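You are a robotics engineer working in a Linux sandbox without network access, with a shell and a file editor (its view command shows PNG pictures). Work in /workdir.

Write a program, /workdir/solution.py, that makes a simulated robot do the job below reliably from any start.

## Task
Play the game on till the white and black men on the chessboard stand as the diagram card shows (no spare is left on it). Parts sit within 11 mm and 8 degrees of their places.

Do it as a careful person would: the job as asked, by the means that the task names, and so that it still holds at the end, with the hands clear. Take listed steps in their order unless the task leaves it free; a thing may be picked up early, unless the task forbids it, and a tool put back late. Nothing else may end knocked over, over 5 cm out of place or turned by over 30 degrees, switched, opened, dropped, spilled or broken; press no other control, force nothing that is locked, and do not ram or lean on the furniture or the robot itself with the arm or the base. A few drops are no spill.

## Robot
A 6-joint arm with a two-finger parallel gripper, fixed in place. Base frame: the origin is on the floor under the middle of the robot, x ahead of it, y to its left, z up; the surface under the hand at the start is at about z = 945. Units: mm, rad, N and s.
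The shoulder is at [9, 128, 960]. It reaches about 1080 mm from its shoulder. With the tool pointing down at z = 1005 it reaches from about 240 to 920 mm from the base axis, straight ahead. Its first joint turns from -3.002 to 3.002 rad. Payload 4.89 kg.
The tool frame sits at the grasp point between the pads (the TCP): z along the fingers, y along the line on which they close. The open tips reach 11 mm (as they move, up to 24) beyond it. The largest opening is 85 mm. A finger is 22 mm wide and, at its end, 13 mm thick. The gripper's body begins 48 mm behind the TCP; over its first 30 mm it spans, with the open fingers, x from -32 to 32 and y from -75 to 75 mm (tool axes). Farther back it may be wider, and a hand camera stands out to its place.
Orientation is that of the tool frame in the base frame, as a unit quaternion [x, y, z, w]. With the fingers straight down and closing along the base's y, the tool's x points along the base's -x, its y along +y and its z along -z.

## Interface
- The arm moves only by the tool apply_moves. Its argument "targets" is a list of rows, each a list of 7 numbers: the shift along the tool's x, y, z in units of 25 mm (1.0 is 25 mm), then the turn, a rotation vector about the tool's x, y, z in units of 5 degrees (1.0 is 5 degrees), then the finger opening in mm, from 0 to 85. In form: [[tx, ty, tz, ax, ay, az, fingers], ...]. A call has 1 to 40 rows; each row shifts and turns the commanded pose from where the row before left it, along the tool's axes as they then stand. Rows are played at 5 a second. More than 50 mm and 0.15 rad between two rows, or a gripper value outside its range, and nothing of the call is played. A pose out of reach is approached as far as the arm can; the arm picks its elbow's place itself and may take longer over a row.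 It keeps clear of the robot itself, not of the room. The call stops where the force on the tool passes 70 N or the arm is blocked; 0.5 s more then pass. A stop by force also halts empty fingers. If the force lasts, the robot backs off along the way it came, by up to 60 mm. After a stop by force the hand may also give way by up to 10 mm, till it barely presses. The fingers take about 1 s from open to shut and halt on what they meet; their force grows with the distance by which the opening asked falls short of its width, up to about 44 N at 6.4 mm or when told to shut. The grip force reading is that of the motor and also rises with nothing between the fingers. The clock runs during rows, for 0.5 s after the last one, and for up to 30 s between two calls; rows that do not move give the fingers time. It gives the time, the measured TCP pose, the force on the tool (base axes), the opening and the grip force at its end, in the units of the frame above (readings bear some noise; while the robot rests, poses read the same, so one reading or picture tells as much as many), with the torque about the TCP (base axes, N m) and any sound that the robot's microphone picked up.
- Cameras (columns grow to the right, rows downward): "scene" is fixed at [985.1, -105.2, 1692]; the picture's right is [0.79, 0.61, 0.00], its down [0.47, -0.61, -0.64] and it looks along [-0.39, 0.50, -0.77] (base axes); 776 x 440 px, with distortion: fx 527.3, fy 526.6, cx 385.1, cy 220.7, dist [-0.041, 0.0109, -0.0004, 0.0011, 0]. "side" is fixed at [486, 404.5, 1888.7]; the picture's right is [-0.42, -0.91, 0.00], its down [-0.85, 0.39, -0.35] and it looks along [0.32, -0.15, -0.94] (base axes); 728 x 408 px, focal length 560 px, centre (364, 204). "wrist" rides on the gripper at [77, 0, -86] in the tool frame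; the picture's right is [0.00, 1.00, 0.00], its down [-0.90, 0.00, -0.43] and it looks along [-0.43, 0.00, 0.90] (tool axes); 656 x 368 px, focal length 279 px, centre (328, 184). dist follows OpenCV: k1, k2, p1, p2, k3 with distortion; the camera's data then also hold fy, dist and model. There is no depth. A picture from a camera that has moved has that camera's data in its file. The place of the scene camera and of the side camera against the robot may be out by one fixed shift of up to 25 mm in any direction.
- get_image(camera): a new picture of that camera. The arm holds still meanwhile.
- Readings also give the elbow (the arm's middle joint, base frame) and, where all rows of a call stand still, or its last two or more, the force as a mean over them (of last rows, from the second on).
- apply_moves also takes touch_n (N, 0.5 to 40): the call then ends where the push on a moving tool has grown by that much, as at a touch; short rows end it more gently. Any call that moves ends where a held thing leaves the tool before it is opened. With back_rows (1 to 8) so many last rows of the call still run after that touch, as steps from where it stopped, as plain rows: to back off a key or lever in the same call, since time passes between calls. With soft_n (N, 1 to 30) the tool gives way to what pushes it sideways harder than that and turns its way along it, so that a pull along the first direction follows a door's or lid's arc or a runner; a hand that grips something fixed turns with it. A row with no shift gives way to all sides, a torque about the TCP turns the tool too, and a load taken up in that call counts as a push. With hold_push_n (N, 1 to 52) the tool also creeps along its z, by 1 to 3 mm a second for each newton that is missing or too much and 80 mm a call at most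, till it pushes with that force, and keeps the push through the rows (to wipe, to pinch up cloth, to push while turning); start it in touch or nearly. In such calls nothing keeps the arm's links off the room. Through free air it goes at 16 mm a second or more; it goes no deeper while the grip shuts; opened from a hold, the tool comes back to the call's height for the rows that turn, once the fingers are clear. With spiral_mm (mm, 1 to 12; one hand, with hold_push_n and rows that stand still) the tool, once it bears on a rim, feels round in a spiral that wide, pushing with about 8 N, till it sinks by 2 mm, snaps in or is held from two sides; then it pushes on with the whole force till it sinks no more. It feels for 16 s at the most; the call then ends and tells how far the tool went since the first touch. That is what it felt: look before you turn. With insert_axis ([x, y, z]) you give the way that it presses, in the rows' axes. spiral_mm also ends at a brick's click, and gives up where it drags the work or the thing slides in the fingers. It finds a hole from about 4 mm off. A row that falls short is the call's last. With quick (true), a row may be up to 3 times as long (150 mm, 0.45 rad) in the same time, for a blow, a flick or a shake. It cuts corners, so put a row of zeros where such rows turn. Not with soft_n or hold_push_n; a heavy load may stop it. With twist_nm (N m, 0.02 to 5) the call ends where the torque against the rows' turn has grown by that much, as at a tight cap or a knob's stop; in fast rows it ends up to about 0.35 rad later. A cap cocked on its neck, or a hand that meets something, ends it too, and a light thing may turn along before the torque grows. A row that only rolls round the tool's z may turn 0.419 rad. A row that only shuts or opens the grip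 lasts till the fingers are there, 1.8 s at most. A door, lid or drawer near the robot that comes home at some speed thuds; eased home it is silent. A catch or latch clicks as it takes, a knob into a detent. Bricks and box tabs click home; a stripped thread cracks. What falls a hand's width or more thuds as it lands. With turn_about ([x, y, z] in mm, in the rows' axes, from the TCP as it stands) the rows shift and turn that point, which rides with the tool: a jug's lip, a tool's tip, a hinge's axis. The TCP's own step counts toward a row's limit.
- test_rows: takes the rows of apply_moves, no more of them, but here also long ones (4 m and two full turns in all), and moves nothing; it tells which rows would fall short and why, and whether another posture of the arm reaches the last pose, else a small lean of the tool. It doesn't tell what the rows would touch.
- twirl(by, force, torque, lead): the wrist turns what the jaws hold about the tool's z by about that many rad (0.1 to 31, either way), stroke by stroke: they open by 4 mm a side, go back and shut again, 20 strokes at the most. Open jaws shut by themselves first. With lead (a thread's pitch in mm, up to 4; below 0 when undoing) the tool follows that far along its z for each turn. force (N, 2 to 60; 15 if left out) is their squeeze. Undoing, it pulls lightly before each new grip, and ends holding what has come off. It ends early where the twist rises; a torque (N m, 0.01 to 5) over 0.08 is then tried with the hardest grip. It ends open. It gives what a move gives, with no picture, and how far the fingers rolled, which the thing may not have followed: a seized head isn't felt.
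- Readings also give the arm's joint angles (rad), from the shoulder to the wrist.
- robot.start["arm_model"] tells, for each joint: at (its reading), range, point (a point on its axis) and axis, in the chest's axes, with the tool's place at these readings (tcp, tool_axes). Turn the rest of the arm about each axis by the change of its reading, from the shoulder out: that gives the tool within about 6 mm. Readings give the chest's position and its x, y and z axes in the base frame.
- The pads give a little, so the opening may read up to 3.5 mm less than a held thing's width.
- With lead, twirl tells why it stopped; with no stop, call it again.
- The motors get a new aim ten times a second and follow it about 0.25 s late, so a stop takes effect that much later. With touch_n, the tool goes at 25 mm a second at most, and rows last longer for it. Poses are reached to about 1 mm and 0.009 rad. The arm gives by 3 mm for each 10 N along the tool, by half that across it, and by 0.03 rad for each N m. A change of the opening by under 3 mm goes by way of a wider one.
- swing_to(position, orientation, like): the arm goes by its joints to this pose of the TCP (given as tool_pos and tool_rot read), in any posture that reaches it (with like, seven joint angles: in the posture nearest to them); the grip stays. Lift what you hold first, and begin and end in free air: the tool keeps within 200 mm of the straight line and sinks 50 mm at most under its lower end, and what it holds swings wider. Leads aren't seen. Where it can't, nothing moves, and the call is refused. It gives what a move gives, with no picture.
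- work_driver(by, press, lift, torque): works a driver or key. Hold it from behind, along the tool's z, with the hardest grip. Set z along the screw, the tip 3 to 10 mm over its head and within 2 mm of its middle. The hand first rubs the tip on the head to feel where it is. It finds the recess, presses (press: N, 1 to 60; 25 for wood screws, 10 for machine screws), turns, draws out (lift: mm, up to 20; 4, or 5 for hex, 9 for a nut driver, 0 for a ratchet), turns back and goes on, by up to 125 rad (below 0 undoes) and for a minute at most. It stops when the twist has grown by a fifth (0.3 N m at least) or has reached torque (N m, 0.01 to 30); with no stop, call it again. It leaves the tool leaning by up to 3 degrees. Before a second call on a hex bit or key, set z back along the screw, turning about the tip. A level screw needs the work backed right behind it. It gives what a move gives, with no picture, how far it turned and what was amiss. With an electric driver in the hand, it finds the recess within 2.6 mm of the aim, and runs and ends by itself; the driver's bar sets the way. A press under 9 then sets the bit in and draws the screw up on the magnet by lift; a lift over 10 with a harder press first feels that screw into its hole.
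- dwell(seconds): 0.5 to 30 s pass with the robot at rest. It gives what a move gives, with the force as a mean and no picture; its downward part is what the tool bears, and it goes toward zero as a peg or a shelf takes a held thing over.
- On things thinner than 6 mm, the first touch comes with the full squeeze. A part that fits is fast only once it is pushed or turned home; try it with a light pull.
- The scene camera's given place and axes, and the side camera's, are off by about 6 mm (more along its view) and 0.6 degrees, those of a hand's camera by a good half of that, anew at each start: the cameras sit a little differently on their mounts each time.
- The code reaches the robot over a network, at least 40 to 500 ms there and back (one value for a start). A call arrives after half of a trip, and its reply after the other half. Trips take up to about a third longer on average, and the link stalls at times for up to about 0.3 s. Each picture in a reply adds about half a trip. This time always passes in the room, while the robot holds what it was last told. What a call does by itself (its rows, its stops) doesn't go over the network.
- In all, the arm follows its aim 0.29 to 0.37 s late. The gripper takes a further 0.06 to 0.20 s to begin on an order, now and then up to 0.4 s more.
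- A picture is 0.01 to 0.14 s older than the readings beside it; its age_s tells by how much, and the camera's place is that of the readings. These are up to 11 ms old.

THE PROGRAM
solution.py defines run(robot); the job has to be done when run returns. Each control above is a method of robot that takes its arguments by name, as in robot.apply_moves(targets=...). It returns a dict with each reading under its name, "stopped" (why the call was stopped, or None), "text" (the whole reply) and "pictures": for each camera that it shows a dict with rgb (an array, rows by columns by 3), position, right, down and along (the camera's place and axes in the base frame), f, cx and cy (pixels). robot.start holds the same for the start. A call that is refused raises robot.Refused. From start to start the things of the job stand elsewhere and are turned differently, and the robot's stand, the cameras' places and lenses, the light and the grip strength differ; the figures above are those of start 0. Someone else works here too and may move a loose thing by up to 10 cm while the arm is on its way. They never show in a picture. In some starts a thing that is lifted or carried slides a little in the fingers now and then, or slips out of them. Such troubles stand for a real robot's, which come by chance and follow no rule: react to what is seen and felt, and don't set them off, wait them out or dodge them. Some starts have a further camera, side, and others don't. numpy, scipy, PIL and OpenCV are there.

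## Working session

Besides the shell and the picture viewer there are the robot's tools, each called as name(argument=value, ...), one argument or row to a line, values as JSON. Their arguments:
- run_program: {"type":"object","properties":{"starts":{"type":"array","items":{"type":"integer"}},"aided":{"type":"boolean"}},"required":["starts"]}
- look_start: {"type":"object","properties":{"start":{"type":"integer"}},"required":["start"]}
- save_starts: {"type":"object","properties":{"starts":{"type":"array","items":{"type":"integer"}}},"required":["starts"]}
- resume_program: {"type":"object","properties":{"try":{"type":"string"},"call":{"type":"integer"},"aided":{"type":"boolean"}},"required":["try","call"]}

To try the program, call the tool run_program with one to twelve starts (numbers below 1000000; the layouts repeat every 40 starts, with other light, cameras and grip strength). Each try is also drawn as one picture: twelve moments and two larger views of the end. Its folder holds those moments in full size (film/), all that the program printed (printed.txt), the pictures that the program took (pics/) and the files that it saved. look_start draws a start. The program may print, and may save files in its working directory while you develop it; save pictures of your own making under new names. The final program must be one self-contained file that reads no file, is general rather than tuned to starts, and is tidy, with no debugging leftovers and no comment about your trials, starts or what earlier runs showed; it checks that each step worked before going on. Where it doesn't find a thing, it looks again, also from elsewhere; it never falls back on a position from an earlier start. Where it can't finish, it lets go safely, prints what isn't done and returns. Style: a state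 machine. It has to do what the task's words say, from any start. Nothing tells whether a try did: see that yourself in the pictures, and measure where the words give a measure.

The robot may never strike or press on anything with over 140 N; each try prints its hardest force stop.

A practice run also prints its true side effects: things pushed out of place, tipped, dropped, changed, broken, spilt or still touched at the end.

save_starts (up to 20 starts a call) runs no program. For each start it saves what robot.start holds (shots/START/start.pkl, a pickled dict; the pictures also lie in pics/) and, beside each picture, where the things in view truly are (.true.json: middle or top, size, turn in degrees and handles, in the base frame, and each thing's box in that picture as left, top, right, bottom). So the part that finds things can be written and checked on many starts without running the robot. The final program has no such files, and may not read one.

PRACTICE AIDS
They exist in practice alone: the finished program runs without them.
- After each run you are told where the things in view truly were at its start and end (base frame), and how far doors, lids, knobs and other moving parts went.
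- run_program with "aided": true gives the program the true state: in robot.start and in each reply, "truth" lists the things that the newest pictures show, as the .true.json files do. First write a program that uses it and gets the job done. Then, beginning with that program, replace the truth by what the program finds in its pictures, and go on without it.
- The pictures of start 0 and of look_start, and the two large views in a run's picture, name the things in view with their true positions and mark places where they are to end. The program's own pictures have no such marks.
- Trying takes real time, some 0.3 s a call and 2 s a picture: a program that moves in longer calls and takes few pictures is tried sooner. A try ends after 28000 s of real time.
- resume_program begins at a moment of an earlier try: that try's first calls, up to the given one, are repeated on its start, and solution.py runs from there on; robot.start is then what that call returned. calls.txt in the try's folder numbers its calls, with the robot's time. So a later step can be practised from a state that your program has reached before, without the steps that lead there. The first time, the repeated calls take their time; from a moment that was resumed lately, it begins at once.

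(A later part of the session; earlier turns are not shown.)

```bash
cd /workdir && cat parts/p30_arm.py parts/p40_board.py parts/p50_card.py
```

```text
# ---------------------------------------------------------------- the arm

class Kinematics:
    """The arm's chain, to tell beforehand which poses it reaches in its present posture."""

    def __init__(self, start):
        model = start["arm_model"]
        self.chest = frame(np.array(start["chest axes"], float).T, start["chest position"])
        self.at, self.limits = np.array(model["at"]), np.array(model["range"])
        self.moving = np.nonzero(np.ptp(self.limits, axis=1) > 0)[0]
        self.points, self.axes = np.array(model["point"]), np.array(model["axis"])
        self.cross = [np.cross(np.eye(3), axis) for axis in self.axes]
        self.tool = frame(np.array(model["tool_axes"], float).T, model["tcp"])

    def forward(self, angles):
        """The tool's pose, and a point on each joint's axis and its direction."""
        pose, points, axes = self.chest, [], []
        for k in self.moving:
            points.append(carry(pose, self.points[k]))
            axes.append(pose[:3, :3] @ self.axes[k])
            angle, cross = angles[k] - self.at[k], self.cross[k]
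            rotation = np.eye(3) + np.sin(angle) * cross + (1 - np.cos(angle)) * cross @ cross
            pose = pose @ about(self.points[k], rotation)
        return pose @ self.tool, np.array(points), np.array(axes)

    def solve(self, goal):
        """Joint angles for the pose, well inside their ranges, or None."""
        angles = self.at.copy()
        low, high = self.limits[self.moving].T + np.array([[0.25], [-0.25]])
        roll_range, low[-1], high[-1] = high[-1], -np.inf, np.inf
        for _ in range(40):
            pose, points, axes = self.forward(angles)
            shift = goal[:3, 3] - pose[:3, 3]
            twist = cv2.Rodrigues(goal[:3, :3] @ pose[:3, :3].T)[0].ravel()
            error = np.concatenate([shift, 200 * twist])
            if np.linalg.norm(error) < 0.5:
                angles[-1] = (angles[-1] + np.pi) % (2 * np.pi) - np.pi
                return angles if abs(angles[-1]) < roll_range else None
            slopes = np.hstack([np.cross(axes, pose[:3, 3] - points), 200 * axes]).T
            step = np.linalg.solve(slopes.T @ slopes + 25 * np.eye(len(axes)), slopes.T @ error)
            step *= min(1.0, 0.5 / np.abs(step).max())
            moved = np.clip(angles[self.moving] + step, low, high)
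            if np.abs(moved - angles[self.moving]).max() < 1e-4:
                break
            angles[self.moving] = moved
        return None

    def within_reach(self, pose, pivot, most=40):
        """The pose, leant back toward the robot about the pivot as little as reach demands, or None."""
        level_axis = unit(np.cross([pivot[0], pivot[1], 0], UP))
        for lean in range(0, most + 1, 2):
            leant = about(pivot, Rotation.from_rotvec(level_axis * lean, degrees=True).as_matrix()) @ pose
            if self.solve(leant) is not None:
                return leant
        return None


class Setback(Exception):
    """A step did not go as planned."""


class Arm:
    """Moves the tool through poses in the base frame and keeps the newest readings."""

    def __init__(self, robot):
        self.robot, self.chain = robot, Kinematics(robot.start)
        self.note(robot.start)
        self.aim, self.opening = self.pose.copy(), min(self.gap, 85.0)

    def note(self, reply):
        self.pose = frame(Rotation.from_quat(reply["tool_rot"]).as_matrix(), reply["tool_pos"])
        self.gap, self.angles = reply["finger_gap"], np.array(reply["joint angles"])
        self.stopped = reply["stopped"]

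    def play(self, poses, **options):
        """One row for each pose. True if the tool came to the last."""
        for first in range(0, len(poses), 40):
            track = [self.aim] + poses[first:first + 40]
            steps = [np.linalg.inv(a) @ b for a, b in zip(track, track[1:])]
            rows = [[*step[:3, 3] / 25, *Rotation.from_matrix(step[:3, :3]).as_rotvec(degrees=True) / 5,
                     self.opening] for step in steps]
            self.note(self.robot.apply_moves(targets=np.array(rows).tolist(), **options))
            if self.stopped or not is_near(self.pose, track[-1], 6, 0.04):
                self.resume_from(track)
                return False
            self.aim = track[-1].copy()
            self.aim[:3, 3] += 0.15 * (self.pose - self.aim)[:3, 3]
        return True

    def resume_from(self, track):
        """After a stop the commanded pose lies on the track, or else where the tool is."""
        fine = [pose for a, b in zip(track, track[1:]) for pose in between(a, b, 0.3, 0.01)]
        nearest = min(fine, key=lambda pose: np.linalg.norm((pose - self.pose)[:3, 3]))
        self.aim = nearest if is_near(nearest, self.pose, 2.5, 0.015) else self.pose.copy()

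    def glide(self, goal, step=30, **options):
        """Straight to the goal, `step` mm a row. True if it got there."""
        return self.play(between(self.aim, goal, step, 0.1), **options)

    def travel(self, goal, floor):
        """To the goal by the joints, with the hand kept above the height `floor` on the way."""
        end = self.chain.solve(goal)
        if end is None:
            raise Setback("a pose is out of reach")
        count = 2 + int(np.abs(end - self.angles).max() / 0.1)
        floor = min(floor, lowest_point(self.aim), lowest_point(goal))
        track = [self.aim]
        for share in np.arange(1, count) / count:
            pose = self.chain.forward(self.angles + share * (end - self.angles))[0]
            pose[2, 3] += max(0.0, floor - lowest_point(pose))
            track += between(track[-1], pose, 45, 0.14)
        if not self.play(track[1:] + between(track[-1], goal, 20, 0.07) + [goal]):
            raise Setback(f"the arm was held up on its way ({self.stopped})")

    def back_off(self, floor):
        """Draw the hand back along its own z till it is above this height."""
        far = (floor - lowest_point(self.aim)) / -self.aim[2, 2]
        if far > 1:
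            goal = self.aim @ nudge([0, 0, -far, 0, 0, 0])
            leant = self.chain.within_reach(goal, carry(goal, [0, 0, tip_reach(self.gap)]))
            self.glide(goal if leant is None else leant, 15)

    def set_fingers(self, opening):
        self.opening = float(opening)
        self.play([self.aim] * 3)

    def view(self, camera="wrist"):
        view = View(self.robot.get_image(camera=camera)["pictures"][camera])
        view.tool, view.gap = self.pose.copy(), self.gap
        return view


def is_near(a, b, mm, rad):
    return np.linalg.norm((a - b)[:3, 3]) < mm and angle_between(a, b) < rad


def between(start, goal, mm, rad):
    """Poses in even steps of at most that size, ending on the goal."""
    twist = Rotation.from_matrix(start[:3, :3].T @ goal[:3, :3]).as_rotvec()
    shift = (goal - start)[:3, 3]
    count = max(1, int(np.ceil(max(np.linalg.norm(shift) / mm, np.linalg.norm(twist) / rad))))
    return [frame(start[:3, :3] @ cv2.Rodrigues(twist * share)[0], start[:3, 3] + shift * share)
            for share in np.arange(1, count + 1) / count]


def lowest_point(pose):
    return carry(pose, HAND_CORNERS)[:, 2].min()


def hand_axes(heading, pitch=0.0, roll=0.0):
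    """Tool axes, fingers down, with the hand's camera looking toward the heading (degrees)."""
    return turn("z", heading) @ np.diag([-1.0, 1.0, -1.0]) @ turn("y", pitch) @ turn("x", roll)


def bearing(vector):
    return np.degrees(np.arctan2(vector[1], vector[0]))


# ---------------------------------------------------------------- the board

def level(pose):
    return frame(turn("z", bearing(pose[:3, 0])), pose[:3, 3])


def lying_grids(view):
    return [grid for grid in find_grids(view) if grid.pose(SQUARE)[2, 2] > 0.95]


class Board:
    """The board's frame (x along the ranks, y along the files) and the true seat of the hand's camera."""

    def __init__(self):
        self.pose, self.seat = np.eye(4), np.eye(4)

    def camera(self, view):
        return np.linalg.inv(self.pose) @ view.given @ self.seat

    def adopt(self, view):
        """Refer a picture of the hand's camera to the board's frame."""
        view.pose = self.camera(view)
        return view

    def move_to(self, grids):
        """Take the place on which most of these sightings agree."""
        poses = [level(grid.pose(SQUARE)) for grid in grids]
        poses = [pose @ HALF_TURN if pose[:3, 0] @ self.pose[:3, 0] < 0 else pose for pose in poses]
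        self.pose = max(poses, key=lambda a: sum(
            len(grid.nodes) for b, grid in zip(poses, grids) if is_near(a, b, 18, 0.1)))

    def calibrate(self, grids):
        """Fit the board's place and the camera's seat to the crossings. Gives the miss in pixels."""
        nodes = [np.round(self.adopt(grid.view).on_level(grid.pixels, 0) / SQUARE) * SQUARE for grid in grids]
        rough = self.pose

        def misses(x):
            self.pose, self.seat = rough @ nudge([*x[:3], 0, 0, x[3]]), nudge(x[4:])
            seen = [(grid.view.project(points, self.camera(grid.view)) - grid.pixels).ravel()
                    for grid, points in zip(grids, nodes)]
            return np.concatenate(seen + [x[4:7] / 30, x[7:] * 10])

        best = least_squares(misses, np.zeros(10), loss="soft_l1", f_scale=0.3, x_scale="jac").x
        return np.median(np.abs(misses(best)))


# ---------------------------------------------------------------- the card

CELL = 48               # pixels to a square in the flattened picture of the card
SQUARES = list(itertools.product(range(8), repeat=2))
# The left edges of the diagram's signs in twelve rows from the top. All but the knight are symmetrical.
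SIGNS = {
    "pawn": (20, 21, 19, 17, 16, 17, 17, 14, 11, 10, 9, 9),
    "rook": (11, 13, 13, 14, 14, 15, 15, 14, 14, 15, 13, 13),
    "knight": (16, 14, 13, 12, 11, 10, 10, 10, 16, 15, 14, 14),
    "bishop": (21, 20, 20, 18, 18, 18, 18, 18, 17, 16, 15, 14),
    "queen": (23, 13, 8, 10, 14, 12, 12, 13, 13, 13, 13, 16),
    "king": (22, 23, 15, 9, 8, 7, 8, 9, 13, 13, 14, 14),
}
KNIGHTS_BACK = (26, 26, 28, 31, 33, 35, 35, 37, 37, 38, 38, 38)
FULL_SET = ["king", "queen"] + 2 * ["rook", "bishop", "knight"] + 8 * ["pawn"]


def square_name(square):
    return "abcdefgh"[square[0]] + str(square[1] + 1)


def move_name(move):
    return "-".join(map(square_name, move))


def standing_grids(view):
    """The diagrams in a picture, each counted from its lower left corner."""
    grids = [grid for grid in find_grids(view) if grid.pose(CARD_SQUARE)[2, 2] < 0.85]
    return [grid if grid.pose(CARD_SQUARE)[2, 1] > 0 else grid.turned().turned() for grid in grids]


def flatten_card(grids, seat):
    """The diagram and the list beside it, seen square on and merged. Cream is 1; unseen is nan."""
    across, down = np.meshgrid(np.arange(int(11.2 * CELL)) + 0.5, np.arange(8 * CELL) + 0.5)
    total, weights = 0.0, 0.0
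    for grid in grids:
        spots = warp(grid.mapping, np.dstack([across / CELL, 8 - down / CELL]))
        hidden = sample(finger_mask(grid.view, seat).astype(np.float32), spots) > 0
        sharpness = np.linalg.norm(np.gradient(spots, axis=1), axis=-1) ** 4
        weight = (sharpness * (grid.view.holds(spots, 1) & ~hidden))[..., None]
        cream = np.exp(grid.light[0] - grid.light * [0, 1, 1])[[1, 0, 2]] - 12
        total, weights = total + weight * sample(grid.view.rgb, spots) / cream, weights + weight
    return (total / np.where(weights > 0, weights, np.nan)).astype(np.float32)


def sign_print(cover):
    """The inner part of a square's picture as a unit vector."""
    inner = cv2.GaussianBlur(cover.astype(np.float32), (0, 0), 1.0)[4:-4, 5:-5]
    return unit((inner - inner.mean()).ravel())


def printed_sign(kind):
    rows, cols = np.mgrid[:CELL, :CELL] + 0.5
    edges = SIGNS[kind], KNIGHTS_BACK if kind == "knight" else np.subtract(CELL, SIGNS[kind])
    left, right = (np.interp(rows, np.arange(7.5, 42, 3), edge) for edge in edges)
    body = (left < cols) & (cols < right) & (rows > 5) & (rows < 41)
    return sign_print(cv2.GaussianBlur(body.astype(np.float32), (0, 0), 1.5))


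def read_diagram(card):
    """The men shown, as {square: (colour, kind)}, and the yellow squares, on which moves end."""
    paper = np.percentile(card[:, 8 * CELL + 6:], 70, axis=(0, 1))
    prints, position, yellow = {colour: {} for colour in COLOURS}, {}, set()
    for file, rank in SQUARES:
        cell = card[(7 - rank) * CELL:(8 - rank) * CELL, file * CELL:(file + 1) * CELL]
        ground = np.median(cell[6:14, [6, 7, 8, -9, -8, -7]], axis=(0, 1))
        if ground[2] < 0.6 * ground[0]:
            yellow.add((file, rank))
        cover = 1 - cell @ np.linalg.pinv([ground, paper])[:, 0]
        if cover[16:38, 18:30].mean() > 0.25:
            prints["black" if cell[16:38, 18:30, 1].mean() < 0.63 else "white"][file, rank] = sign_print(cover)
    signs = np.array([printed_sign(kind) for kind in FULL_SET])
    for colour, seen in prints.items():
        likeness = np.reshape(list(seen.values()), (-1, signs.shape[1])) @ signs.T
        for k, sign in zip(*linear_sum_assignment(likeness, maximize=True)):
            position[list(seen)[k]] = (colour, FULL_SET[sign])
    return position, yellow


def runs(flags):
    """Start and end of each run of true values."""
    return np.nonzero(np.diff(np.concatenate([[0], flags, [0]]).astype(int)))[0].reshape(-1, 2)


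def glyph_print(ink):
    """A letter's ink, cut to its bounds and scaled, as a unit vector."""
    ink = cv2.resize(ink, None, fx=4, fy=4)
    x, y, width, height = cv2.boundingRect((ink > 0.5 * ink.max()).astype(np.uint8))
    glyph = cv2.resize(ink[y:y + height, x:x + width], (14, 20), interpolation=cv2.INTER_AREA)
    glyph = cv2.GaussianBlur(glyph, (0, 0), 0.8)
    return unit((glyph - glyph.mean()).ravel() + 1e-6)


def printed_glyph(letter):
    sheet = Image.new("L", (120, 160))
    pen = ImageDraw.Draw(sheet)
    pen.text((60, 110), letter, 255, ImageFont.load_default(100), "ms", stroke_width=2)
    if letter == "1":
        pen.rectangle((38, 101, 88, 112), 255)
    return glyph_print(np.asarray(sheet, np.float32))


def read_word(word, glyphs):
    """How like the name of each square a word is."""
    third = word.shape[1] // 3
    cut = third + np.argmin(word.max(axis=0)[third:-third])
    return np.add.outer(glyphs[:8] @ glyph_print(word[:, :cut]), glyphs[8:] @ glyph_print(word[:, cut:])).ravel() / 2


def read_lines(card):
    """For each move in the list: its side, and how like each square's name its two words are."""
    paper = card[:, 8 * CELL + 6:, 1]
    ink = np.clip(1 - paper / np.percentile(paper, 70), 0, 1)
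    bullets, text, lines = ink[:, 11:18], ink[:, 28:], []
    glyphs = np.array([printed_glyph(letter) for letter in "abcdefgh12345678"])
    for top, bottom in runs((text > 0.3).any(axis=1)):
        line = text[top:bottom]
        marks = runs((line > 0.3).any(axis=0))
        if len(marks) < 3 or bottom - top < 0.3 * CELL:
            continue
        first, second = np.sort(np.argsort(marks[1:, 0] - marks[:-1, 1])[-2:])
        words = line[:, marks[0, 0]:marks[first, 1]], line[:, marks[second + 1, 0]:marks[-1, 1]]
        if second == first + 1 and all(0.7 < word.shape[1] / (bottom - top) < 1.8 for word in words):
            middle = (top + bottom) // 2
            side = "black" if bullets[middle - 3:middle + 4].mean() > 0.4 else "white"
            lines.append((side, *(read_word(word, glyphs) for word in words)))
    return lines


def may_move(colour, kind, start, end):
    across, ahead = abs(end[0] - start[0]), (end[1] - start[1]) * (1 if colour == "white" else -1)
    straight, slanting = across == 0 or ahead == 0, across == abs(ahead)
    return {"pawn": (across, ahead) in ((0, 1), (0, 2), (1, 1)), "knight": across * abs(ahead) == 2,
            "bishop": slanting, "rook": straight, "queen": straight or slanting,
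            "king": max(across, abs(ahead)) == 1 or (across, ahead) == (2, 0)}[kind]


def read_game(card):
    """The position before the listed moves, and those moves; None unless list and diagram agree."""
    if np.isnan(card).any():
        return None
    (position, yellow), moves = read_diagram(card), []
    for side, starts, ends in reversed(read_lines(card)):
        choices = [(starts[i] + ends[j], start, end)
                   for j, end in enumerate(SQUARES) if position.get(end, [None])[0] == side
                   for i, start in enumerate(SQUARES)
                   if start not in position and may_move(*position[end], start, end)]
        if not choices or max(choices)[0] < starts.max() + ends.max() - 0.2:
            return None
        _, start, end = max(choices)
        position[start] = position.pop(end)
        moves.insert(0, (start, end))
    return (position, moves) if moves and yellow <= {end for _, end in moves} else None
```

```bash
cd /workdir && cat parts/p60_see.py
```

```text
# ---------------------------------------------------------------- seeing the men

TONE_LOW, TONE_STEP, TONE_BINS = np.array([-2.8, -1.6, -0.6]), np.array([0.1, 0.04, 0.025]), (36, 60, 48)


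def middle_of(square):
    return np.array([square[0] - 3.5, square[1] - 3.5, 0.0]) * SQUARE


def beyond_rim(points):
    """How far outside the board's rim these points are; below 0 over the board."""
    return np.abs(points[..., :2]).max(axis=-1) - 4 * SQUARE - RIM


def ground_level(points):
    return np.where(beyond_rim(points) > 0, -BOARD_THICKNESS, 0.0)


def ground_places(extent, step):
    """A grid of places on the board and on the table round it."""
    steps = np.arange(-extent, extent + 1, step)
    places = np.column_stack([*map(np.ravel, np.meshgrid(steps, steps))])
    return np.column_stack([places, ground_level(places)])


BOARD_EDGE = np.array([turn("z", side) @ [along, 4 * SQUARE + RIM, depth] for side in (0, 90, 180, 270)
                       for along in np.linspace(-1, 1, 70) * (4 * SQUARE + RIM) for depth in (-1, -10)])


def at_rest(kind, pose):
    """A lying man's pose, tipped and lowered till he rests on what is under him: board, table or both."""
    weight, level_axis = carry(pose, [0, 0, 0.3 * HEIGHT[kind]]), unit(np.cross(UP, pose[:3, 2]))
    tipped = [about(weight, Rotation.from_rotvec(level_axis * tip, degrees=True).as_matrix()) @ pose
              for tip in range(-30, 31)]
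    skins = np.array([carry(pose, SKIN[kind]) for pose in tipped])
    lifts = (ground_level(skins) - skins[..., 2]).max(axis=1)
    return raised(tipped[np.argmin(lifts)], lifts.min())


def resting_poses(kind):
    """The ways a man may rest on level ground: standing, or lying with his head in any direction."""
    lying = [at_rest(kind, frame(turn("y", 90) @ turn("z", roll), [0, 0, 0]))
             for roll in ((90, -90) if kind == "knight" else (90,))]
    return [np.eye(4)] + [frame(turn("z", heading), [0, 0, 0]) @ pose
                          for pose in lying for heading in range(0, 360, 20)]


class Man:
    """A chessman: his pose in the board's frame, and the square that he belongs on for now."""

    def __init__(self, colour, kind, square):
        self.colour, self.kind, self.square = colour, kind, square
        self.pose = frame(np.eye(3), middle_of(square or (0, 0)))

    def __str__(self):
        return f"the {self.colour} {self.kind}" + (f" for {square_name(self.square)}" if self.square else "")

    @property
    def foot(self):
        return self.pose[:3, 3]

    @property
    def upright(self):
        return self.pose[2, 2] > 0.9

    def skin(self):
        return carry(self.pose, SKIN[self.kind])

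    def in_place(self):
        if self.square is None:
            return beyond_rim(self.skin()).min() > 0
        return self.upright and np.linalg.norm(self.foot - middle_of(self.square)) < IN_PLACE


def silhouette(view, kind, pose):
    """Rows and columns of the pixels that a man covers."""
    rings = view.project(carry(pose, MESH[kind]))
    low = np.clip(rings.min(axis=(0, 1)), 0, view.size).astype(int)
    high = np.clip(rings.max(axis=(0, 1)) + 2, 0, view.size).astype(int)
    canvas = np.zeros((high - low)[::-1], np.uint8)
    if canvas.size:
        rings = np.round((rings - low) * 8).astype(np.int32)
        for pair in np.concatenate([rings[1:], rings[:-1]], axis=1):
            cv2.fillConvexPoly(canvas, cv2.convexHull(pair), 1, cv2.LINE_4, 3)
    rows, cols = np.nonzero(canvas)
    return rows + low[1], cols + low[0]


class Sight:
    """A picture of the hand's camera, and for each pixel how much more like a man than the ground it is."""

    def __init__(self, view, board):
        self.view, self.clear = board.adopt(view), ~finger_mask(view, board.seat)
        pixels = np.dstack(np.meshgrid(*map(np.arange, view.size)))
        self.clear &= view.holds(pixels, 1)
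        spots = view.on_level(pixels, 0)[..., :2]
        outside = beyond_rim(spots)
        self.ground = np.select([outside > 0, outside > -RIM], [3, 2], np.floor(spots / SQUARE).sum(axis=-1) % 2)
        self.tones = log_colour(cv2.GaussianBlur(view.rgb, (0, 0), 0.6))
        self.evidence = {}

    def cover(self, men):
        """How many of these men lie on each pixel."""
        count = np.zeros(self.clear.shape, np.uint8)
        for man in men:
            count[silhouette(self.view, man.kind, man.pose)] += 1
        return count

    def tone_bins(self, men):
        """Each pixel's colour, taken against that of the cream squares, as the number of a bin."""
        cream = (self.ground == 1) & self.clear & (self.cover(men) == 0)
        tones = self.tones - np.median(self.tones[cream if cream.any() else self.clear], axis=0)
        bins = ((tones - TONE_LOW) / TONE_STEP).astype(int)
        return np.ravel_multi_index(np.moveaxis(bins, -1, 0), TONE_BINS, mode="clip")

    def weigh(self, palette, men):
        white, black, *grounds = palette[:, self.tone_bins(men)]
        ground = sum(odds * cv2.GaussianBlur((self.ground == k).astype(np.float32), (0, 0), 1.0)
                     for k, odds in enumerate(grounds))
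        whole = white + black + ground
        for colour, odds in zip(COLOURS, (white, black)):
            self.evidence[colour] = ((2 * odds - whole) / (whole + 2e-6) * self.clear).astype(np.float32)
        return self


def learn_palette(sights, men):
    """How often each colour occurs on white men, black men, dark squares, light squares, rim and table."""
    counts = np.zeros((6, np.prod(TONE_BINS)))
    for sight in sights:
        white, black = ((sight.cover([man for man in men if man.colour == colour]) > 0).astype(np.uint8)
                        for colour in COLOURS)
        bare = cv2.dilate(white | black, np.ones((3, 3))) == 0
        masks = [cv2.erode(own & ~other, np.ones((4, 4))) > 0 for own, other in ((white, black), (black, white))]
        bins = sight.tone_bins(men)
        for row, mask in zip(counts, masks + [bare & (sight.ground == k) for k in range(4)]):
            row += np.bincount(bins[mask & sight.clear], minlength=len(row))
    sharp, broad = (gaussian_filter(counts.reshape(6, *TONE_BINS), (0, *blur)).reshape(6, -1)
                    for blur in ((1, 1, 1), (2, 8, 10)))
    smooth = sharp + np.array([0.3, 0.3, 0, 0, 0, 0])[:, None] * broad
    return (smooth / np.maximum(smooth.sum(axis=1, keepdims=True), 1)).astype(np.float32)


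def find_clutter(sights, men):
    """The places round the board where the pictures do not show bare table, apart from the men's."""
    places = ground_places(424, 8)
    apart = cKDTree(np.vstack([man.skin()[:, :2] for man in men])).query(places[:, :2])[0] > 20
    places = places[apart & (beyond_rim(places) > 14)]
    seen = rough = np.zeros(len(places), bool)
    for sight in sights:
        pixels = sight.view.project(places)
        table = sight.clear & (sight.ground == 3) & (sight.cover(men) == 0)
        edges = np.hypot(*np.gradient(cv2.GaussianBlur(sight.tones[..., 0], (0, 0), 1.5)))
        shown = sight.view.holds(pixels, 3) & (sample(cv2.erode(table.astype(np.uint8), np.ones((15, 15))), pixels) > 0)
        seen, rough = seen | shown, rough | shown & (sample(cv2.dilate(edges, np.ones((5, 5))), pixels) > 0.05)
    return places[rough | ~seen]


class Survey:
    """Fits the men to a set of pictures. Each man is judged on the pixels that no other covers."""

    def __init__(self, sights, men):
        self.sights, self.covers, self.drawn = sights, [sight.cover([]) for sight in sights], {}
        for man in men:
            self.enter(man)

    def enter(self, man):
        self.drawn[man] = [silhouette(sight.view, man.kind, man.pose) for sight in self.sights]
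        for cover, pixels in zip(self.covers, self.drawn[man]):
            cover[pixels] += 1

    def withdraw(self, man):
        for cover, pixels in zip(self.covers, self.drawn.pop(man, [])):
            cover[pixels] -= 1

    def support(self, man):
        """Mean evidence on his own pixels (-1 to 1), and their area on him, in mm2 a picture."""
        total, count, shown = 0.0, 0, 0.0
        for sight, cover, pixels in zip(self.sights, self.covers, self.drawn[man]):
            own = (cover[pixels] == 1) & sight.clear[pixels]
            total, count = total + sight.evidence[man.colour][pixels][own].sum(), count + own.sum()
            depth = (man.foot - sight.view.pose[:3, 3]) @ sight.view.pose[:3, 2]
            shown += own.sum() * (depth / sight.view.lens[0, 0]) ** 2
        return total / max(count, 1), shown / len(self.sights)

    def unexplained(self, colour):
        return [sight.evidence[colour] * (cover == 0) for sight, cover in zip(self.sights, self.covers)]

    def best_shift(self, maps, kind, pose, reach):
        """The pose, shifted on the board by up to `reach`, that covers the most evidence; and that sum."""
        steps = np.linspace(-reach, reach, 25)
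        shifts = np.column_stack([*map(np.ravel, np.meshgrid(steps, steps)), np.zeros(625)])
        middle, totals = carry(pose, [0, 0, 0.4 * HEIGHT[kind]]), -0.3 * (shifts ** 2).sum(axis=1)
        for sight, evidence in zip(self.sights, maps):
            rows, cols = silhouette(sight.view, kind, pose)
            if len(rows) < 30:
                continue
            moved = sight.view.project(middle + shifts) - sight.view.project(middle)
            pad = int(np.abs(moved).max()) + 2
            stencil = np.zeros((np.ptp(rows) + 1, np.ptp(cols) + 1), np.float32)
            stencil[rows - rows.min(), cols - cols.min()] = 1
            window = cv2.getRectSubPix(evidence, tuple(np.add(stencil.shape[::-1], 2 * pad)),
                                       ((cols.min() + cols.max()) / 2, (rows.min() + rows.max()) / 2))
            totals += sample(cv2.matchTemplate(window, stencil, cv2.TM_CCORR), moved + pad)
        return frame(pose[:3, :3], pose[:3, 3] + shifts[np.argmax(totals)]), totals.max()

    def fit(self, man, reach, turns=(0,)):
        """Shift him, and turn him about the vertical, to where the pictures show him best."""
        self.withdraw(man)
        maps = self.unexplained(man.colour)
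        middle = carry(man.pose, [0, 0, 0.4 * HEIGHT[man.kind]])
        fits = [self.best_shift(maps, man.kind, about(middle, turn("z", angle)) @ man.pose, reach) for angle in turns]
        man.pose = max(fits, key=lambda fit: fit[1])[0]
        self.enter(man)

    def settle(self, man, reach):
        """Fit a man from a rough place, whichever way he faces. True if the pictures bear him out."""
        if man.upright:
            self.fit(man, reach, range(0, 360, 20) if man.kind == "knight" else (0,))
        for _ in range(0 if man.upright else 2):
            self.fit(man, reach, range(-15, 16, 5))
            man.pose = at_rest(man.kind, man.pose)
        self.fit(man, 3, (0,) if man.upright and man.kind != "knight" else range(-12, 13, 3))
        support, shown = self.support(man)
        return support > 0.5 and shown > 100

    def search(self, man, extent):
        """Look for a man, standing or lying, among what no other explains. Gives his merit, 0 if not found."""
        self.withdraw(man)
        maps, places, guesses = self.unexplained(man.colour), ground_places(extent, 6), []
        core = np.outer(np.linspace(0.05, 0.85, 6) * HEIGHT[man.kind], UP)
        for attitude in resting_poses(man.kind):
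            points = places[:, None] + carry(attitude, core)
            scores = sum(sample(evidence, sight.view.project(points)).sum(axis=1)
                         for sight, evidence in zip(self.sights, maps))
            for _ in range(3):
                best = np.argmax(scores)
                guesses.append((scores[best], frame(np.eye(3), places[best]) @ attitude))
                scores[np.linalg.norm(places - places[best], axis=1) < 40] = -np.inf
        guesses.sort(key=lambda guess: -guess[0])
        standing = [pose for _, pose in guesses if pose[2, 2] > 0.9]
        lying = [pose for _, pose in guesses if pose[2, 2] < 0.9]
        merit, best = 0.0, man.pose
        for man.pose in standing + lying[:8]:
            if self.settle(man, 9) and self.merit(man, maps) > merit:
                merit, best = self.merit(man, maps), man.pose
        self.withdraw(man)
        man.pose = best
        if merit:
            self.enter(man)
        return merit

    def merit(self, man, maps):
        """The evidence that he covers, less what goes on beyond his outline."""
        total = 0.0
        for evidence, pixels in zip(maps, self.drawn[man]):
            inside = np.zeros(evidence.shape, np.uint8)
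            inside[pixels] = 1
            fringe = cv2.dilate(inside, np.ones((11, 11))) > inside
            total += evidence[pixels].sum() - np.maximum(evidence[fringe], 0).sum()
        return total

    def doubted(self, men):
        """Those of the men who should be well seen, and are not."""
        verdicts = {man: self.support(man) for man in men}
        return [man for man, (support, shown) in verdicts.items() if support < 0.15 and shown > 450]

    def find_spare(self, colour):
        """A man of this colour who is on the board beside those known, or None."""
        merits = {}
        for kind in RINGS if self.strays(colour) > 0.5 else []:
            spare = Man(colour, kind, None)
            merits[spare] = self.search(spare, 150)
            self.withdraw(spare)
        return max(merits, key=merits.get) if any(merits.values()) else None

    def strays(self, colour):
        """The share of the pictures in which something of this colour is on the board unexplained."""
        blobs = [cv2.erode(((evidence > 0.5) & (sight.ground < 2)).astype(np.uint8), np.ones((9, 9))).sum()
                 for sight, evidence in zip(self.sights, self.unexplained(colour))]
        return np.mean(np.array(blobs) > 25)
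```

```bash
cd /workdir && cat parts/p70_plan.py
```

```text
# ---------------------------------------------------------------- planning a transfer

# Height at which a standing man is held, and his width there (mm).
GRIP = {"pawn": (53, 15), "rook": (62, 18), "knight": (57, 16.5), "bishop": (67, 16), "queen": (83, 21),
        "king": (72, 18)}
LYING_KNIGHT_GRIP = (35, 29)
LEAST_ROOM, AMPLE_ROOM = 0.5, 7.0   # between the hand and the other men, mm
SLIDE = 28.0                        # how far a man may sink in the fingers and still be set down, mm


class Grasp:
    """A hold on a man, `depth` mm back from the fingertips. Its pose is the tool's, in the board's frame."""

    def __init__(self, man, axes, point, depth, width, cost):
        self.along = tip_reach(width) - depth
        self.pose, self.width, self.cost = frame(axes, point - self.along * axes[:, 2]), width, cost
        self.held = np.linalg.inv(self.pose) @ man.pose
        self.taking, self.leaving = width + 9, width + 6


@dataclass
class Transfer:
    """The tool's poses, in the board's frame, for taking one man to a goal."""
    man: Man
    goal: np.ndarray
    grasp: Grasp
    way_in: list
    way_across: list
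    landing: list
    way_out: list
    cost: float


class Planner:
    """Finds how to take a man elsewhere with the hand and the man clear of all the others."""

    def __init__(self, chain, board, man, men, clutter, failed):
        self.chain, self.board, self.man, self.clutter, self.failed = chain, board, man, clutter, failed
        self.others = [other for other in men if other is not man]
        self.outward = bearing(board.pose[:3, 3]) - bearing(board.pose[:3, 0])
        self.obstacles = self.tree = None

    # ---- what to do with the man

    def to_square(self):
        """Onto his square, facing as he does unless there is no room so."""
        goals = [(frame(turn("z", spin) @ self.man.pose[:3, :3], middle_of(self.man.square)),
                  7 + abs(spin) / 40 if spin else 0) for spin in (0, -20, 20, -45, 45, -70, 70, -90, 90)]
        return self.plan(goals, self.standing_grasps())

    def set_aside(self):
        """Standing, to a free place: off the board if he is a spare."""
        table, board = self.free_places()
        places = board + table if self.man.square else table
        goals = [(frame(self.man.pose[:3, :3], place), rank / 2) for rank, place in enumerate(places)]
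        return self.plan(goals, self.standing_grasps())

    def lay_aside(self):
        """Lying as he does, to a free place on the table, with his head away from the board."""
        axes = turn("z", -bearing(self.man.pose[:3, 2])) @ self.man.pose[:3, :3]
        goals = [(at_rest(self.man.kind, frame(turn("z", bearing(place) + spin) @ axes, place)),
                  rank / 2 + abs(spin) / 20)
                 for rank, place in enumerate(self.free_places()[0]) for spin in (0, -20, 20)]
        return self.plan(goals, self.lying_grasps_from_above())

    def stand_up(self):
        """From lying onto his foot at a free place, held at a slant from beyond his head."""
        table, board = self.free_places()
        goals = [(frame(turn("z", heading), place), np.linalg.norm(place - self.man.foot) / 50)
                 for place in table + board for heading in range(0, 360, 15)]
        walls = [self.clutter + height * UP for height in range(0, 100, 12)]
        return self.plan(goals, self.lying_grasps((50, 45), (0,)), walls)

    def in_the_way(self):
        """The fewest men who would have to go to make room for a grasp and on his square."""
        grasps = self.standing_grasps()[::5] if self.man.upright else self.lying_grasps_from_above()
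        near = [other for other in self.others if np.linalg.norm(other.foot - self.man.foot) < 160]
        blockers = [[other for other in near if hand_clearance(carry(np.linalg.inv(grasp.pose), other.skin()),
                                                               grasp.width, grasp.taking) < 1.5] for grasp in grasps]
        squatters = [other for other in self.others if self.man.upright and self.man.square
                     and np.linalg.norm(other.foot - middle_of(self.man.square)) < 33]
        return min(blockers, key=len) + squatters

    def free_places(self):
        """A few places on the table, and a few on the board, that are well clear of everything."""
        places = ground_places(240, 12)
        taken = [other.skin() for other in self.others]
        taken += [middle_of(other.square) for other in self.others if other.square]
        from_men, from_clutter = (cKDTree(points[:, :2]).query(places[:, :2])[0]
                                  for points in (np.vstack(taken), self.clutter))
        outside, room = beyond_rim(places), np.minimum(from_men, from_clutter - 45)
        chosen = [], []
        for few, usable in zip(chosen, ((outside > 30) & (outside < 55), outside < -RIM - 15)):
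            for k in np.argsort(-room):
                if usable[k] and room[k] > 38 and all(np.linalg.norm(places[k] - other) > 30 for other in few):
                    few.append(places[k])
        return [few[:5] for few in chosen]

    # ---- grasps

    def standing_grasps(self):
        """Holds from above: across a knight's flat sides, and from any side on the round men."""
        man, (height, width) = self.man, GRIP[self.man.kind]
        headings, offsets = self.outward + np.arange(-130, 131, 5), (0,)
        if man.kind == "knight":
            headings, offsets = bearing(man.pose[:3, 0]) + np.array([0, 180]), (0, -2, 2, -4)
        choices = itertools.product(headings, (0, -6, 6, -12, 12, -18, 18), offsets, (17, 13, 9))
        return [Grasp(man, hand_axes(heading, pitch), carry(man.pose, [offset, 0, height]), depth, width,
                      abs((heading - self.outward + 180) % 360 - 180) / 100
                      + abs(pitch) / 8 + abs(offset) / 8 + (17 - depth) / 4)
                for heading, pitch, offset, depth in choices]

    def lying_grasps(self, slants, sides):
        """Holds across a lying man, the fingertips just off the ground, the hand slanting toward his head."""
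        height, width = LYING_KNIGHT_GRIP if self.man.kind == "knight" else GRIP[self.man.kind]
        point, grasps = carry(self.man.pose, [0, 0, height]), []
        on_level_ground = carry(resting_poses(self.man.kind)[1], [0, 0, height])[2]
        below = min(point[2] - ground_level(point), on_level_ground) - 1.5
        for slant, side in itertools.product(slants, sides):
            axes = hand_axes(bearing(self.man.pose[:3, 2]), slant) @ turn("z", side)
            rise, fall = abs(axes[2, 0]), -axes[2, 2]
            inset = min(11, below / (2 * rise + 1e-6))
            on_middle = point + (11 - inset) * np.sign(axes[2, 0]) * axes[:, 0]
            grasps.append(Grasp(self.man, axes, on_middle, (below - inset * rise) / fall, width, abs(slant) / 20))
        return grasps

    def lying_grasps_from_above(self):
        return self.lying_grasps((0, -8, 8, -16, 16), (0, 180))

    # ---- room and reach

    def reachable(self, pose, along, most=30):
        """The pose, leant about a point this far along the tool as little as reach demands, or None."""
        pose = self.board.pose @ pose
        leant = self.chain.within_reach(pose, carry(pose, [0, 0, along]), most)
        return None if leant is None else np.linalg.inv(self.board.pose) @ leant

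    def all_reachable(self, poses, along):
        track = []
        for pose in poses:
            track.append(self.reachable(pose, along))
            if track[-1] is None:
                return []
        return track

    def hand_room(self, pose, narrow, wide):
        points = (self.obstacles - pose[:3, 3]) @ pose[:3, :3]
        near = (points[:, 2] < 35) & (np.hypot(points[:, 0], points[:, 1]) < 65 - 0.8 * points[:, 2])
        return min(hand_clearance(points[near], narrow, wide), AMPLE_ROOM)

    def man_room(self, pose):
        return self.tree.query(carry(pose, SKIN[self.man.kind]), distance_upper_bound=12)[0].min()

    def way_down(self, pose, width, opening):
        """Poses from above the men down to this one, along the tool's z, and the room on that way."""
        back = max(SAFE_HEIGHT - lowest_point(pose), 1) / -pose[2, 2]
        steps = [pose @ nudge([0, 0, -far, 0, 0, 0]) for far in np.linspace(back, 0, 2 + int(back / 20))]
        track = self.all_reachable(steps, tip_reach(opening))
        return track, min((self.hand_room(pose, width, opening) for pose in track), default=0)

    def way_over(self, pick, place, grasp):
        """The lowest way between two poses that is clear even if the man sinks in the fingers; or None.

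        It comes in two parts: up, across and down, and then the landing, which is felt for.
        """
        margin = np.clip(min(self.man_room(pose @ grasp.held) for pose in (pick, place)) - 0.5, 2, 4)

        def underside(pose):
            return min(carry(pose @ grasp.held, MESH[self.man.kind])[..., 2].min(), lowest_point(pose))

        def clear(pose):
            sags = np.linspace(0, min(20, underside(pose) - 7), 3)
            return (underside(pose) > 10 and self.hand_room(pose, grasp.width, grasp.width) > 3
                    and all(self.man_room(raised(pose @ grasp.held, -sag)) > margin for sag in sags))

        for height in range(14, 150, 6):
            start, end = (raised(pose, height - underside(pose)) for pose in (pick, place))
            if not all(map(clear, between(start, end, 7, 0.1))):
                continue
            across = self.all_reachable([start] + between(start, end, 12, 0.1), grasp.along)
            if all(map(clear, across)):
                up, down = (self.all_reachable([low] + between(low, high, 15, 1)[:-1], grasp.along)
                            for low, high in ((pick, start), (place, end)))
                return (up + across + down[:1:-1], down[1::-1]) if up and across and down else None
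        return None

    # ---- the search

    def work_out(self, goal, grasp, cost):
        """The transfer to this goal with this grasp, or None."""
        pick = self.reachable(grasp.pose, grasp.along, 14 if self.man.upright else 0)
        place = self.reachable(goal @ np.linalg.inv(grasp.held), grasp.held[2, 3], 6 if self.man.upright else 0)
        if pick is None or place is None:
            return None
        way_in, room_in = self.way_down(pick, grasp.width, grasp.taking)
        way_out, room_out = self.way_down(place, grasp.width, grasp.leaving)
        ways = min(room_in, room_out) > LEAST_ROOM and self.way_over(pick, place, grasp)
        if not ways:
            return None
        lift = max(pose[2, 3] for pose in ways[0]) - max(pick[2, 3], place[2, 3])
        lean = angle_between(pick, grasp.pose) + angle_between(place @ grasp.held, goal)
        return Transfer(self.man, goal, grasp, way_in, *ways, way_out[::-1],
                        cost - min(room_in, room_out) + lift / 15 + 20 * lean)

    def promising(self, goals, grasps):
        """Goal, grasp and cost of each pairing that leaves the hand room at both ends, the best first."""
        queue, numbers = [], itertools.count()
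        for grasp in grasps:
            room = self.hand_room(grasp.pose, grasp.width, grasp.taking)
            penalty = grasp.cost + 3 * sum(is_near(grasp.pose, pose, 12, 0.3) for pose in self.failed)
            queue += [(cost + penalty - room, next(numbers), room, False, goal, grasp)
                      for goal, cost in goals if room > LEAST_ROOM]
        heapq.heapify(queue)
        while queue:
            rating, number, room, checked, goal, grasp = heapq.heappop(queue)
            if checked:
                yield goal, grasp, rating + room
                continue
            left = min(room, self.hand_room(goal @ np.linalg.inv(grasp.held), grasp.width, grasp.leaving))
            if left > LEAST_ROOM:
                heapq.heappush(queue, (rating + room - left, number, left, True, goal, grasp))

    def plan(self, goals, grasps, walls=()):
        """The best transfer to one of the goals (pose, cost) with one of the grasps, or None."""
        self.obstacles = np.vstack([BOARD_EDGE, *walls] + [other.skin() for other in self.others])
        self.tree, found = cKDTree(self.obstacles), []
        goals = [(goal, cost) for goal, cost in goals if self.man_room(goal) > 2]
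        for goal, grasp, cost in itertools.islice(self.promising(goals, grasps), 400):
            if not any(angle_between(grasp.pose, other.grasp.pose) < 0.6 for other in found):
                found += filter(None, [self.work_out(goal, grasp, cost)])
            if found and cost - AMPLE_ROOM > min(other.cost for other in found) or len(found) == 3:
                break
        return min(found, key=lambda transfer: transfer.cost, default=None)
```

```bash
cd /workdir && cat parts/p80_job.py
```

```text
# ---------------------------------------------------------------- the job

# Looks at the board: shift of the aim away from the robot, heading against that way, pitch, distance.
BOARD_LOOKS = [(20, -75, 10, 340), (90, -135, 20, 300), (-80, -20, 20, 300), (20, 70, 10, 340),
               (90, 135, 20, 300), (-10, 0, 10, 380)]
# Looks at the card: the aim, in squares right of and above the diagram's middle, and the distance.
CARD_LOOKS = [(1.5, 1, 310), (1.5, 3.5, 270), (1.5, -0.5, 250), (4, 2.5, 230), (4, -1, 220), (-1, 3, 240),
              (-1, -1, 220), (5, 3, 190), (5, 0, 190)]
MOST_TRIES = 8          # transfers of one man toward one square
MOST_SETBACKS = 25
MOST_LOOKS_AGAIN = 3    # surveys in a row that show no way on


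class Job:
    """The state machine. Each state is a method that returns the next state, or None at the end."""

    def __init__(self, robot):
        self.arm = Arm(robot)
        views = {name: View(picture) for name, picture in robot.start["pictures"].items()}
        self.eye = np.linalg.inv(self.arm.pose) @ views["wrist"].given
        self.fixed_cameras = [name for name in views if name != "wrist"]
        self.views = list(views.values())
        self.board = self.palette = self.clutter = self.moves = self.transfer = None
        self.men, self.lost, self.parked, self.failed_grasps = [], [], [], []
        self.tries = Counter()
        self.setbacks = self.looks_again = 0
        self.holding = self.surveyed = False

    # ---- looking and moving

    @property
    def floor(self):
        return self.board.pose[2, 3] + SAFE_HEIGHT

    def look(self, target, heading, pitch, distance):
        """A picture of the hand's camera aimed at the target, in a list; empty if that is out of reach."""
        axes = hand_axes(heading, pitch)
        pose = frame(axes, target - axes @ carry(self.eye, [0, 0, distance]))
        pose = self.arm.chain.within_reach(pose, target)
        if pose is None or (self.board and lowest_point(pose) < self.floor):
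            return []
        self.arm.opening = 85.0
        self.arm.travel(pose, self.floor if self.board else lowest_point(self.arm.aim))
        return [self.arm.view()]

    def fixed_views(self):
        return [self.arm.view(name) for name in self.fixed_cameras]

    def find_card(self):
        """The pose of the diagram, from the pictures so far or from a look round; or None."""
        views = self.views
        for swing in (0, 0, 45, -45, 90, -90, 130, -130, None):
            grids = [grid for view in views for grid in standing_grids(view)]
            if grids:
                return max(grids, key=lambda grid: len(grid.nodes)).pose(CARD_SQUARE)
            if swing is not None:
                heading = bearing(self.board.pose[:3, 3]) + swing
                target = self.board.pose[:3, 3] + turn("z", heading) @ [250, 0, 200]
                views = self.look(target, heading, -40, 400) + self.fixed_views()
        return None

    def glance(self, man, reach):
        """One picture from where the hand is, to refit a man. Raises a setback if things are not as thought.

        Right after a survey that followed repeated doubts, that survey counts for more than one picture.
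        """
        survey = Survey([Sight(self.arm.view(), self.board).weigh(self.palette, self.men)], self.men)
        survey.fit(man, reach)
        if survey.support(man)[0] < 0.35:
            raise Setback(f"{man} is not where he was thought to be")
        if self.surveyed and self.tries[man, man.square] > 2:
            return
        for other in survey.doubted(self.men):
            if np.linalg.norm(other.foot - man.foot) < 150:
                raise Setback(f"{other} is not where he was thought to be")
        if not self.lost and any(survey.strays(colour) for colour in COLOURS):
            raise Setback("something stands on the board where nothing was")

    def follow(self, poses, step, **options):
        """Through poses given in the board's frame. True if the tool came to the last."""
        track = [self.arm.aim]
        for pose in poses:
            track += between(track[-1], self.board.pose @ pose, step, 0.06)
        return self.arm.play(track[1:], **options)

    def check_hold(self):
        if abs(self.arm.gap - self.transfer.grasp.width) > 5:
            raise Setback(f"{self.transfer.man} is not in the fingers as he should be")

    def lower(self, poses):
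        """Through these poses and a little on, till the held man touches. Gives how far above the last."""
        self.follow(poses[:-1] + [raised(poses[-1], -4)], 2.3, touch_n=3)
        return (self.arm.pose - self.board.pose @ poses[-1])[2, 3]

    def planner(self, man):
        return Planner(self.arm.chain, self.board, man, self.men, self.clutter, self.failed_grasps)

    def least_tried(self, men):
        tries = {man: self.tries[man, man.square] for man in men}
        return [man for man in sorted(tries, key=tries.get) if tries[man] < MOST_TRIES]

    def next_transfer(self, astray):
        """A transfer for one of these men, or else for a man who is in their way; or None."""
        for man in self.least_tried(astray):
            planner = self.planner(man)
            if man.upright:
                transfer = planner.to_square() if man.square else planner.set_aside()
            else:
                transfer = planner.stand_up() or planner.lay_aside()
            if transfer:
                return transfer
        for blocker in self.least_tried(other for man in astray for other in self.planner(man).in_the_way()):
            transfer = blocker.upright and self.planner(blocker).set_aside()
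            if transfer:
                self.parked.append(blocker)
                return transfer
        return None

    # ---- states

    def find_board(self):
        """Get the board's rough place from the pictures so far, or else from a look round."""
        height = self.board.pose[2, 3] if self.board else self.arm.aim[2, 3] - 250
        for swing in (0, 0, -35, 35, -70, 70, -105, 105, None):
            grids = [grid for view in self.views for grid in lying_grids(view)]
            if grids:
                self.board = self.board or Board()
                self.board.move_to(grids)
                return self.measure_board
            if swing is not None:
                self.views = self.look(turn("z", swing) @ [700, 0, height], swing, 0, 450) + self.fixed_views()
        print("The chessboard was not found.")
        return self.finish

    def measure_board(self):
        """Take pictures of the board from all sides, other ones after each failure, and measure its place."""
        swing, farther = ((0, 0), (25, 30), (-25, 60))[(self.setbacks + self.looks_again) % 3]
        middle, self.views = self.board.pose[:3, 3], []
        for man in [man for man in self.men if not man.upright][:2]:
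            head = carry(self.board.pose @ man.pose, [0, 0, HEIGHT[man.kind]])
            for heading in (-50, 50):
                self.views += self.look(head, bearing(head) + heading + swing, 15, 300 + farther)
        for outward, heading, pitch, distance in BOARD_LOOKS:
            self.views += self.look(middle + outward * unit(middle * [1, 1, 0]),
                                    bearing(middle) + np.clip(heading + swing, -135, 135), pitch, distance + farther)
        grids = [grid for view in self.views for grid in lying_grids(view)[:1]]
        if len(grids) >= 3:
            self.board.move_to(grids)
            if self.board.calibrate(grids) < 0.5:
                return self.read_card if self.moves is None else self.survey
        self.note_setback("the board is not seen clearly")
        return self.find_board if self.setbacks < MOST_SETBACKS else self.finish

    def read_card(self):
        """Take pictures of the card till its diagram and its list of moves agree."""
        card, grids = self.find_card(), []
        for right, above, distance in CARD_LOOKS if card is not None else []:
            target = carry(card, np.array([right, above, 0]) * CARD_SQUARE)
            pitch = np.degrees(np.arcsin(card[2, 2]) - np.arccos(-self.eye[0, 2]))
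            for view in self.look(target, bearing(-card[:3, 2]), pitch, distance):
                view.pose = view.given @ self.board.seat
                grids += standing_grids(view)[:1]
            if grids:
                card = grids[0].pose(CARD_SQUARE)
            game = len(grids) > 1 and read_game(flatten_card(grids, self.board.seat))
            if game:
                position, self.moves = game
                self.men = [Man(*man, square) for square, man in position.items()]
                print("Moves on the card:", ", ".join(map(move_name, self.moves)))
                return self.tell_sides
        print("The diagram card could not be read.")
        return self.look_again

    def tell_sides(self):
        """Count the squares from white's side, and learn the colours of men and board in this light."""
        def contrast(board_pose):
            self.board.pose = board_pose
            bodies = np.array([man.foot + 20 * UP for man in self.men])
            signs = np.array([1 if man.colour == "white" else -1 for man in self.men])
            spots = [self.board.adopt(view).project(bodies) for view in self.views]
            return sum((sample(view.rgb[..., 1], pixels) * view.holds(pixels)) @ signs
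                       for view, pixels in zip(self.views, spots))

        self.board.pose = max([self.board.pose, self.board.pose @ HALF_TURN], key=contrast)
        self.palette = learn_palette([Sight(view, self.board) for view in self.views], self.men)
        self.looks_again = 0
        return self.survey

    def survey(self):
        """Find every man, and any spare, in the pictures of the whole board."""
        everyone = self.men + self.lost
        sights = [Sight(view, self.board).weigh(self.palette, everyone) for view in self.views]
        survey = Survey(sights, self.men)
        missing = [man for man in self.men if not survey.settle(man, 7)]
        for man in missing:
            survey.withdraw(man)
        self.lost = [man for man in sorted(missing + self.lost, key=lambda man: -HEIGHT[man.kind])
                     if not survey.search(man, 290) and man.square]
        self.men = [man for man in everyone if man in survey.drawn]
        for colour in () if self.lost else COLOURS:
            while spare := survey.find_spare(colour):
                self.men.append(spare)
                survey.enter(spare)
        self.clutter, self.surveyed = find_clutter(sights, self.men), True
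        moved = Survey(sights[-1:], self.men).doubted(self.men)
        if moved:
            raise Setback(f"{moved[0]} is not seen alike in all pictures")
        return self.look_again if self.lost and self.looks_again < MOST_LOOKS_AGAIN else self.choose

    def look_again(self):
        self.looks_again += 1
        return self.measure_board if self.looks_again <= MOST_LOOKS_AGAIN else self.finish

    def choose(self):
        """Put right whoever is off his square; when none is, play the next move."""
        astray = [man for man in self.men if not man.in_place()]
        self.parked = [man for man in self.parked if man in astray]
        urgent = [man for man in astray if man not in self.parked] or self.parked[-1:]
        if urgent:
            self.transfer = self.next_transfer(urgent)
            return self.approach if self.transfer else self.look_again
        if self.moves:
            start, end = self.moves.pop(0)
            next(man for man in self.men + self.lost if man.square == start).square = end
            return self.choose
        return self.finish if self.surveyed else self.measure_board

    def approach(self):
        """Hover over the man, and make sure that he and the others still stand as planned for."""
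        man, planned = self.transfer.man, self.transfer.man.pose
        self.tries[man, man.square] += 1
        self.failed_grasps.append(self.transfer.grasp.pose)
        self.arm.opening = self.transfer.grasp.taking
        self.arm.travel(self.board.pose @ self.transfer.way_in[0], self.floor)
        self.glance(man, 5)
        if not is_near(man.pose, planned, 2.5, 0.1):
            raise Setback(f"{man} has shifted")
        man.pose = planned
        return self.grip

    def grip(self):
        self.surveyed, self.looks_again = False, 0
        if not self.follow(self.transfer.way_in[1:], 10, touch_n=5):
            raise Setback(f"the hand met something on the way down to {self.transfer.man}")
        self.arm.set_fingers(0)
        self.holding = True
        self.check_hold()
        return self.carry_over

    def carry_over(self):
        arrived = self.follow(self.transfer.way_across[1:], 15)
        self.check_hold()
        if not arrived:
            raise Setback(f"carrying {self.transfer.man} was cut short")
        return self.set_down

    def set_down(self):
        height = self.lower(self.transfer.landing)
        self.check_hold()
        if height > SLIDE:
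            raise Setback(f"{self.transfer.man} met something above the ground")
        self.arm.set_fingers(self.transfer.grasp.leaving)
        self.holding, self.transfer.man.pose = False, self.transfer.goal
        self.failed_grasps.pop()
        if not self.follow([raised(pose, max(height, 0)) for pose in self.transfer.way_out[1:]], 15):
            raise Setback("the hand was held up on its way out")
        return self.check_move

    def check_move(self):
        """See that the man stands where he was put. One who was put down lying needs a full survey."""
        if not self.transfer.man.upright:
            return self.measure_board
        self.glance(self.transfer.man, 8)
        return self.choose

    def recover(self):
        """Take back a man who is still held, get the hand clear, and look at everything again."""
        holding, self.holding = self.holding, False
        if holding and self.arm.gap > 4:
            way = self.transfer.way_across
            passed = np.argmin([np.linalg.norm((self.board.pose @ pose - self.arm.aim)[:3, 3]) for pose in way])
            if passed:
                self.follow(way[passed:1:-1], 15)
                self.lower(way[1::-1])
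            self.arm.set_fingers(np.clip(self.arm.gap + 8, self.transfer.grasp.taking, 85))
        if self.board:
            self.arm.back_off(self.floor)
        if self.setbacks >= MOST_SETBACKS:
            return self.finish
        return self.measure_board if self.board else self.find_board

    def finish(self):
        undone = [f"{man} was not found" for man in self.lost]
        undone += [f"{man} is not in his place" for man in self.men if not man.in_place()]
        undone += [f"{move_name(move)} was not played" for move in self.moves or []]
        if self.moves is None:
            undone.append("no move was played")
        elif not self.surveyed:
            undone.append("the last position was not checked")
        print("Not done: " + "; ".join(undone) + "." if undone else "The men stand as the card shows.")
        return None

    def note_setback(self, what):
        print(f"Setback: {what}.")
        self.setbacks += 1


def run(robot):
    job = Job(robot)
    state = job.find_board
    while state:
        try:
            state = state()
        except (Setback, robot.Refused) as setback:
            job.note_setback(setback)
            state = job.recover if job.setbacks <= MOST_SETBACKS + 2 else job.finish
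```

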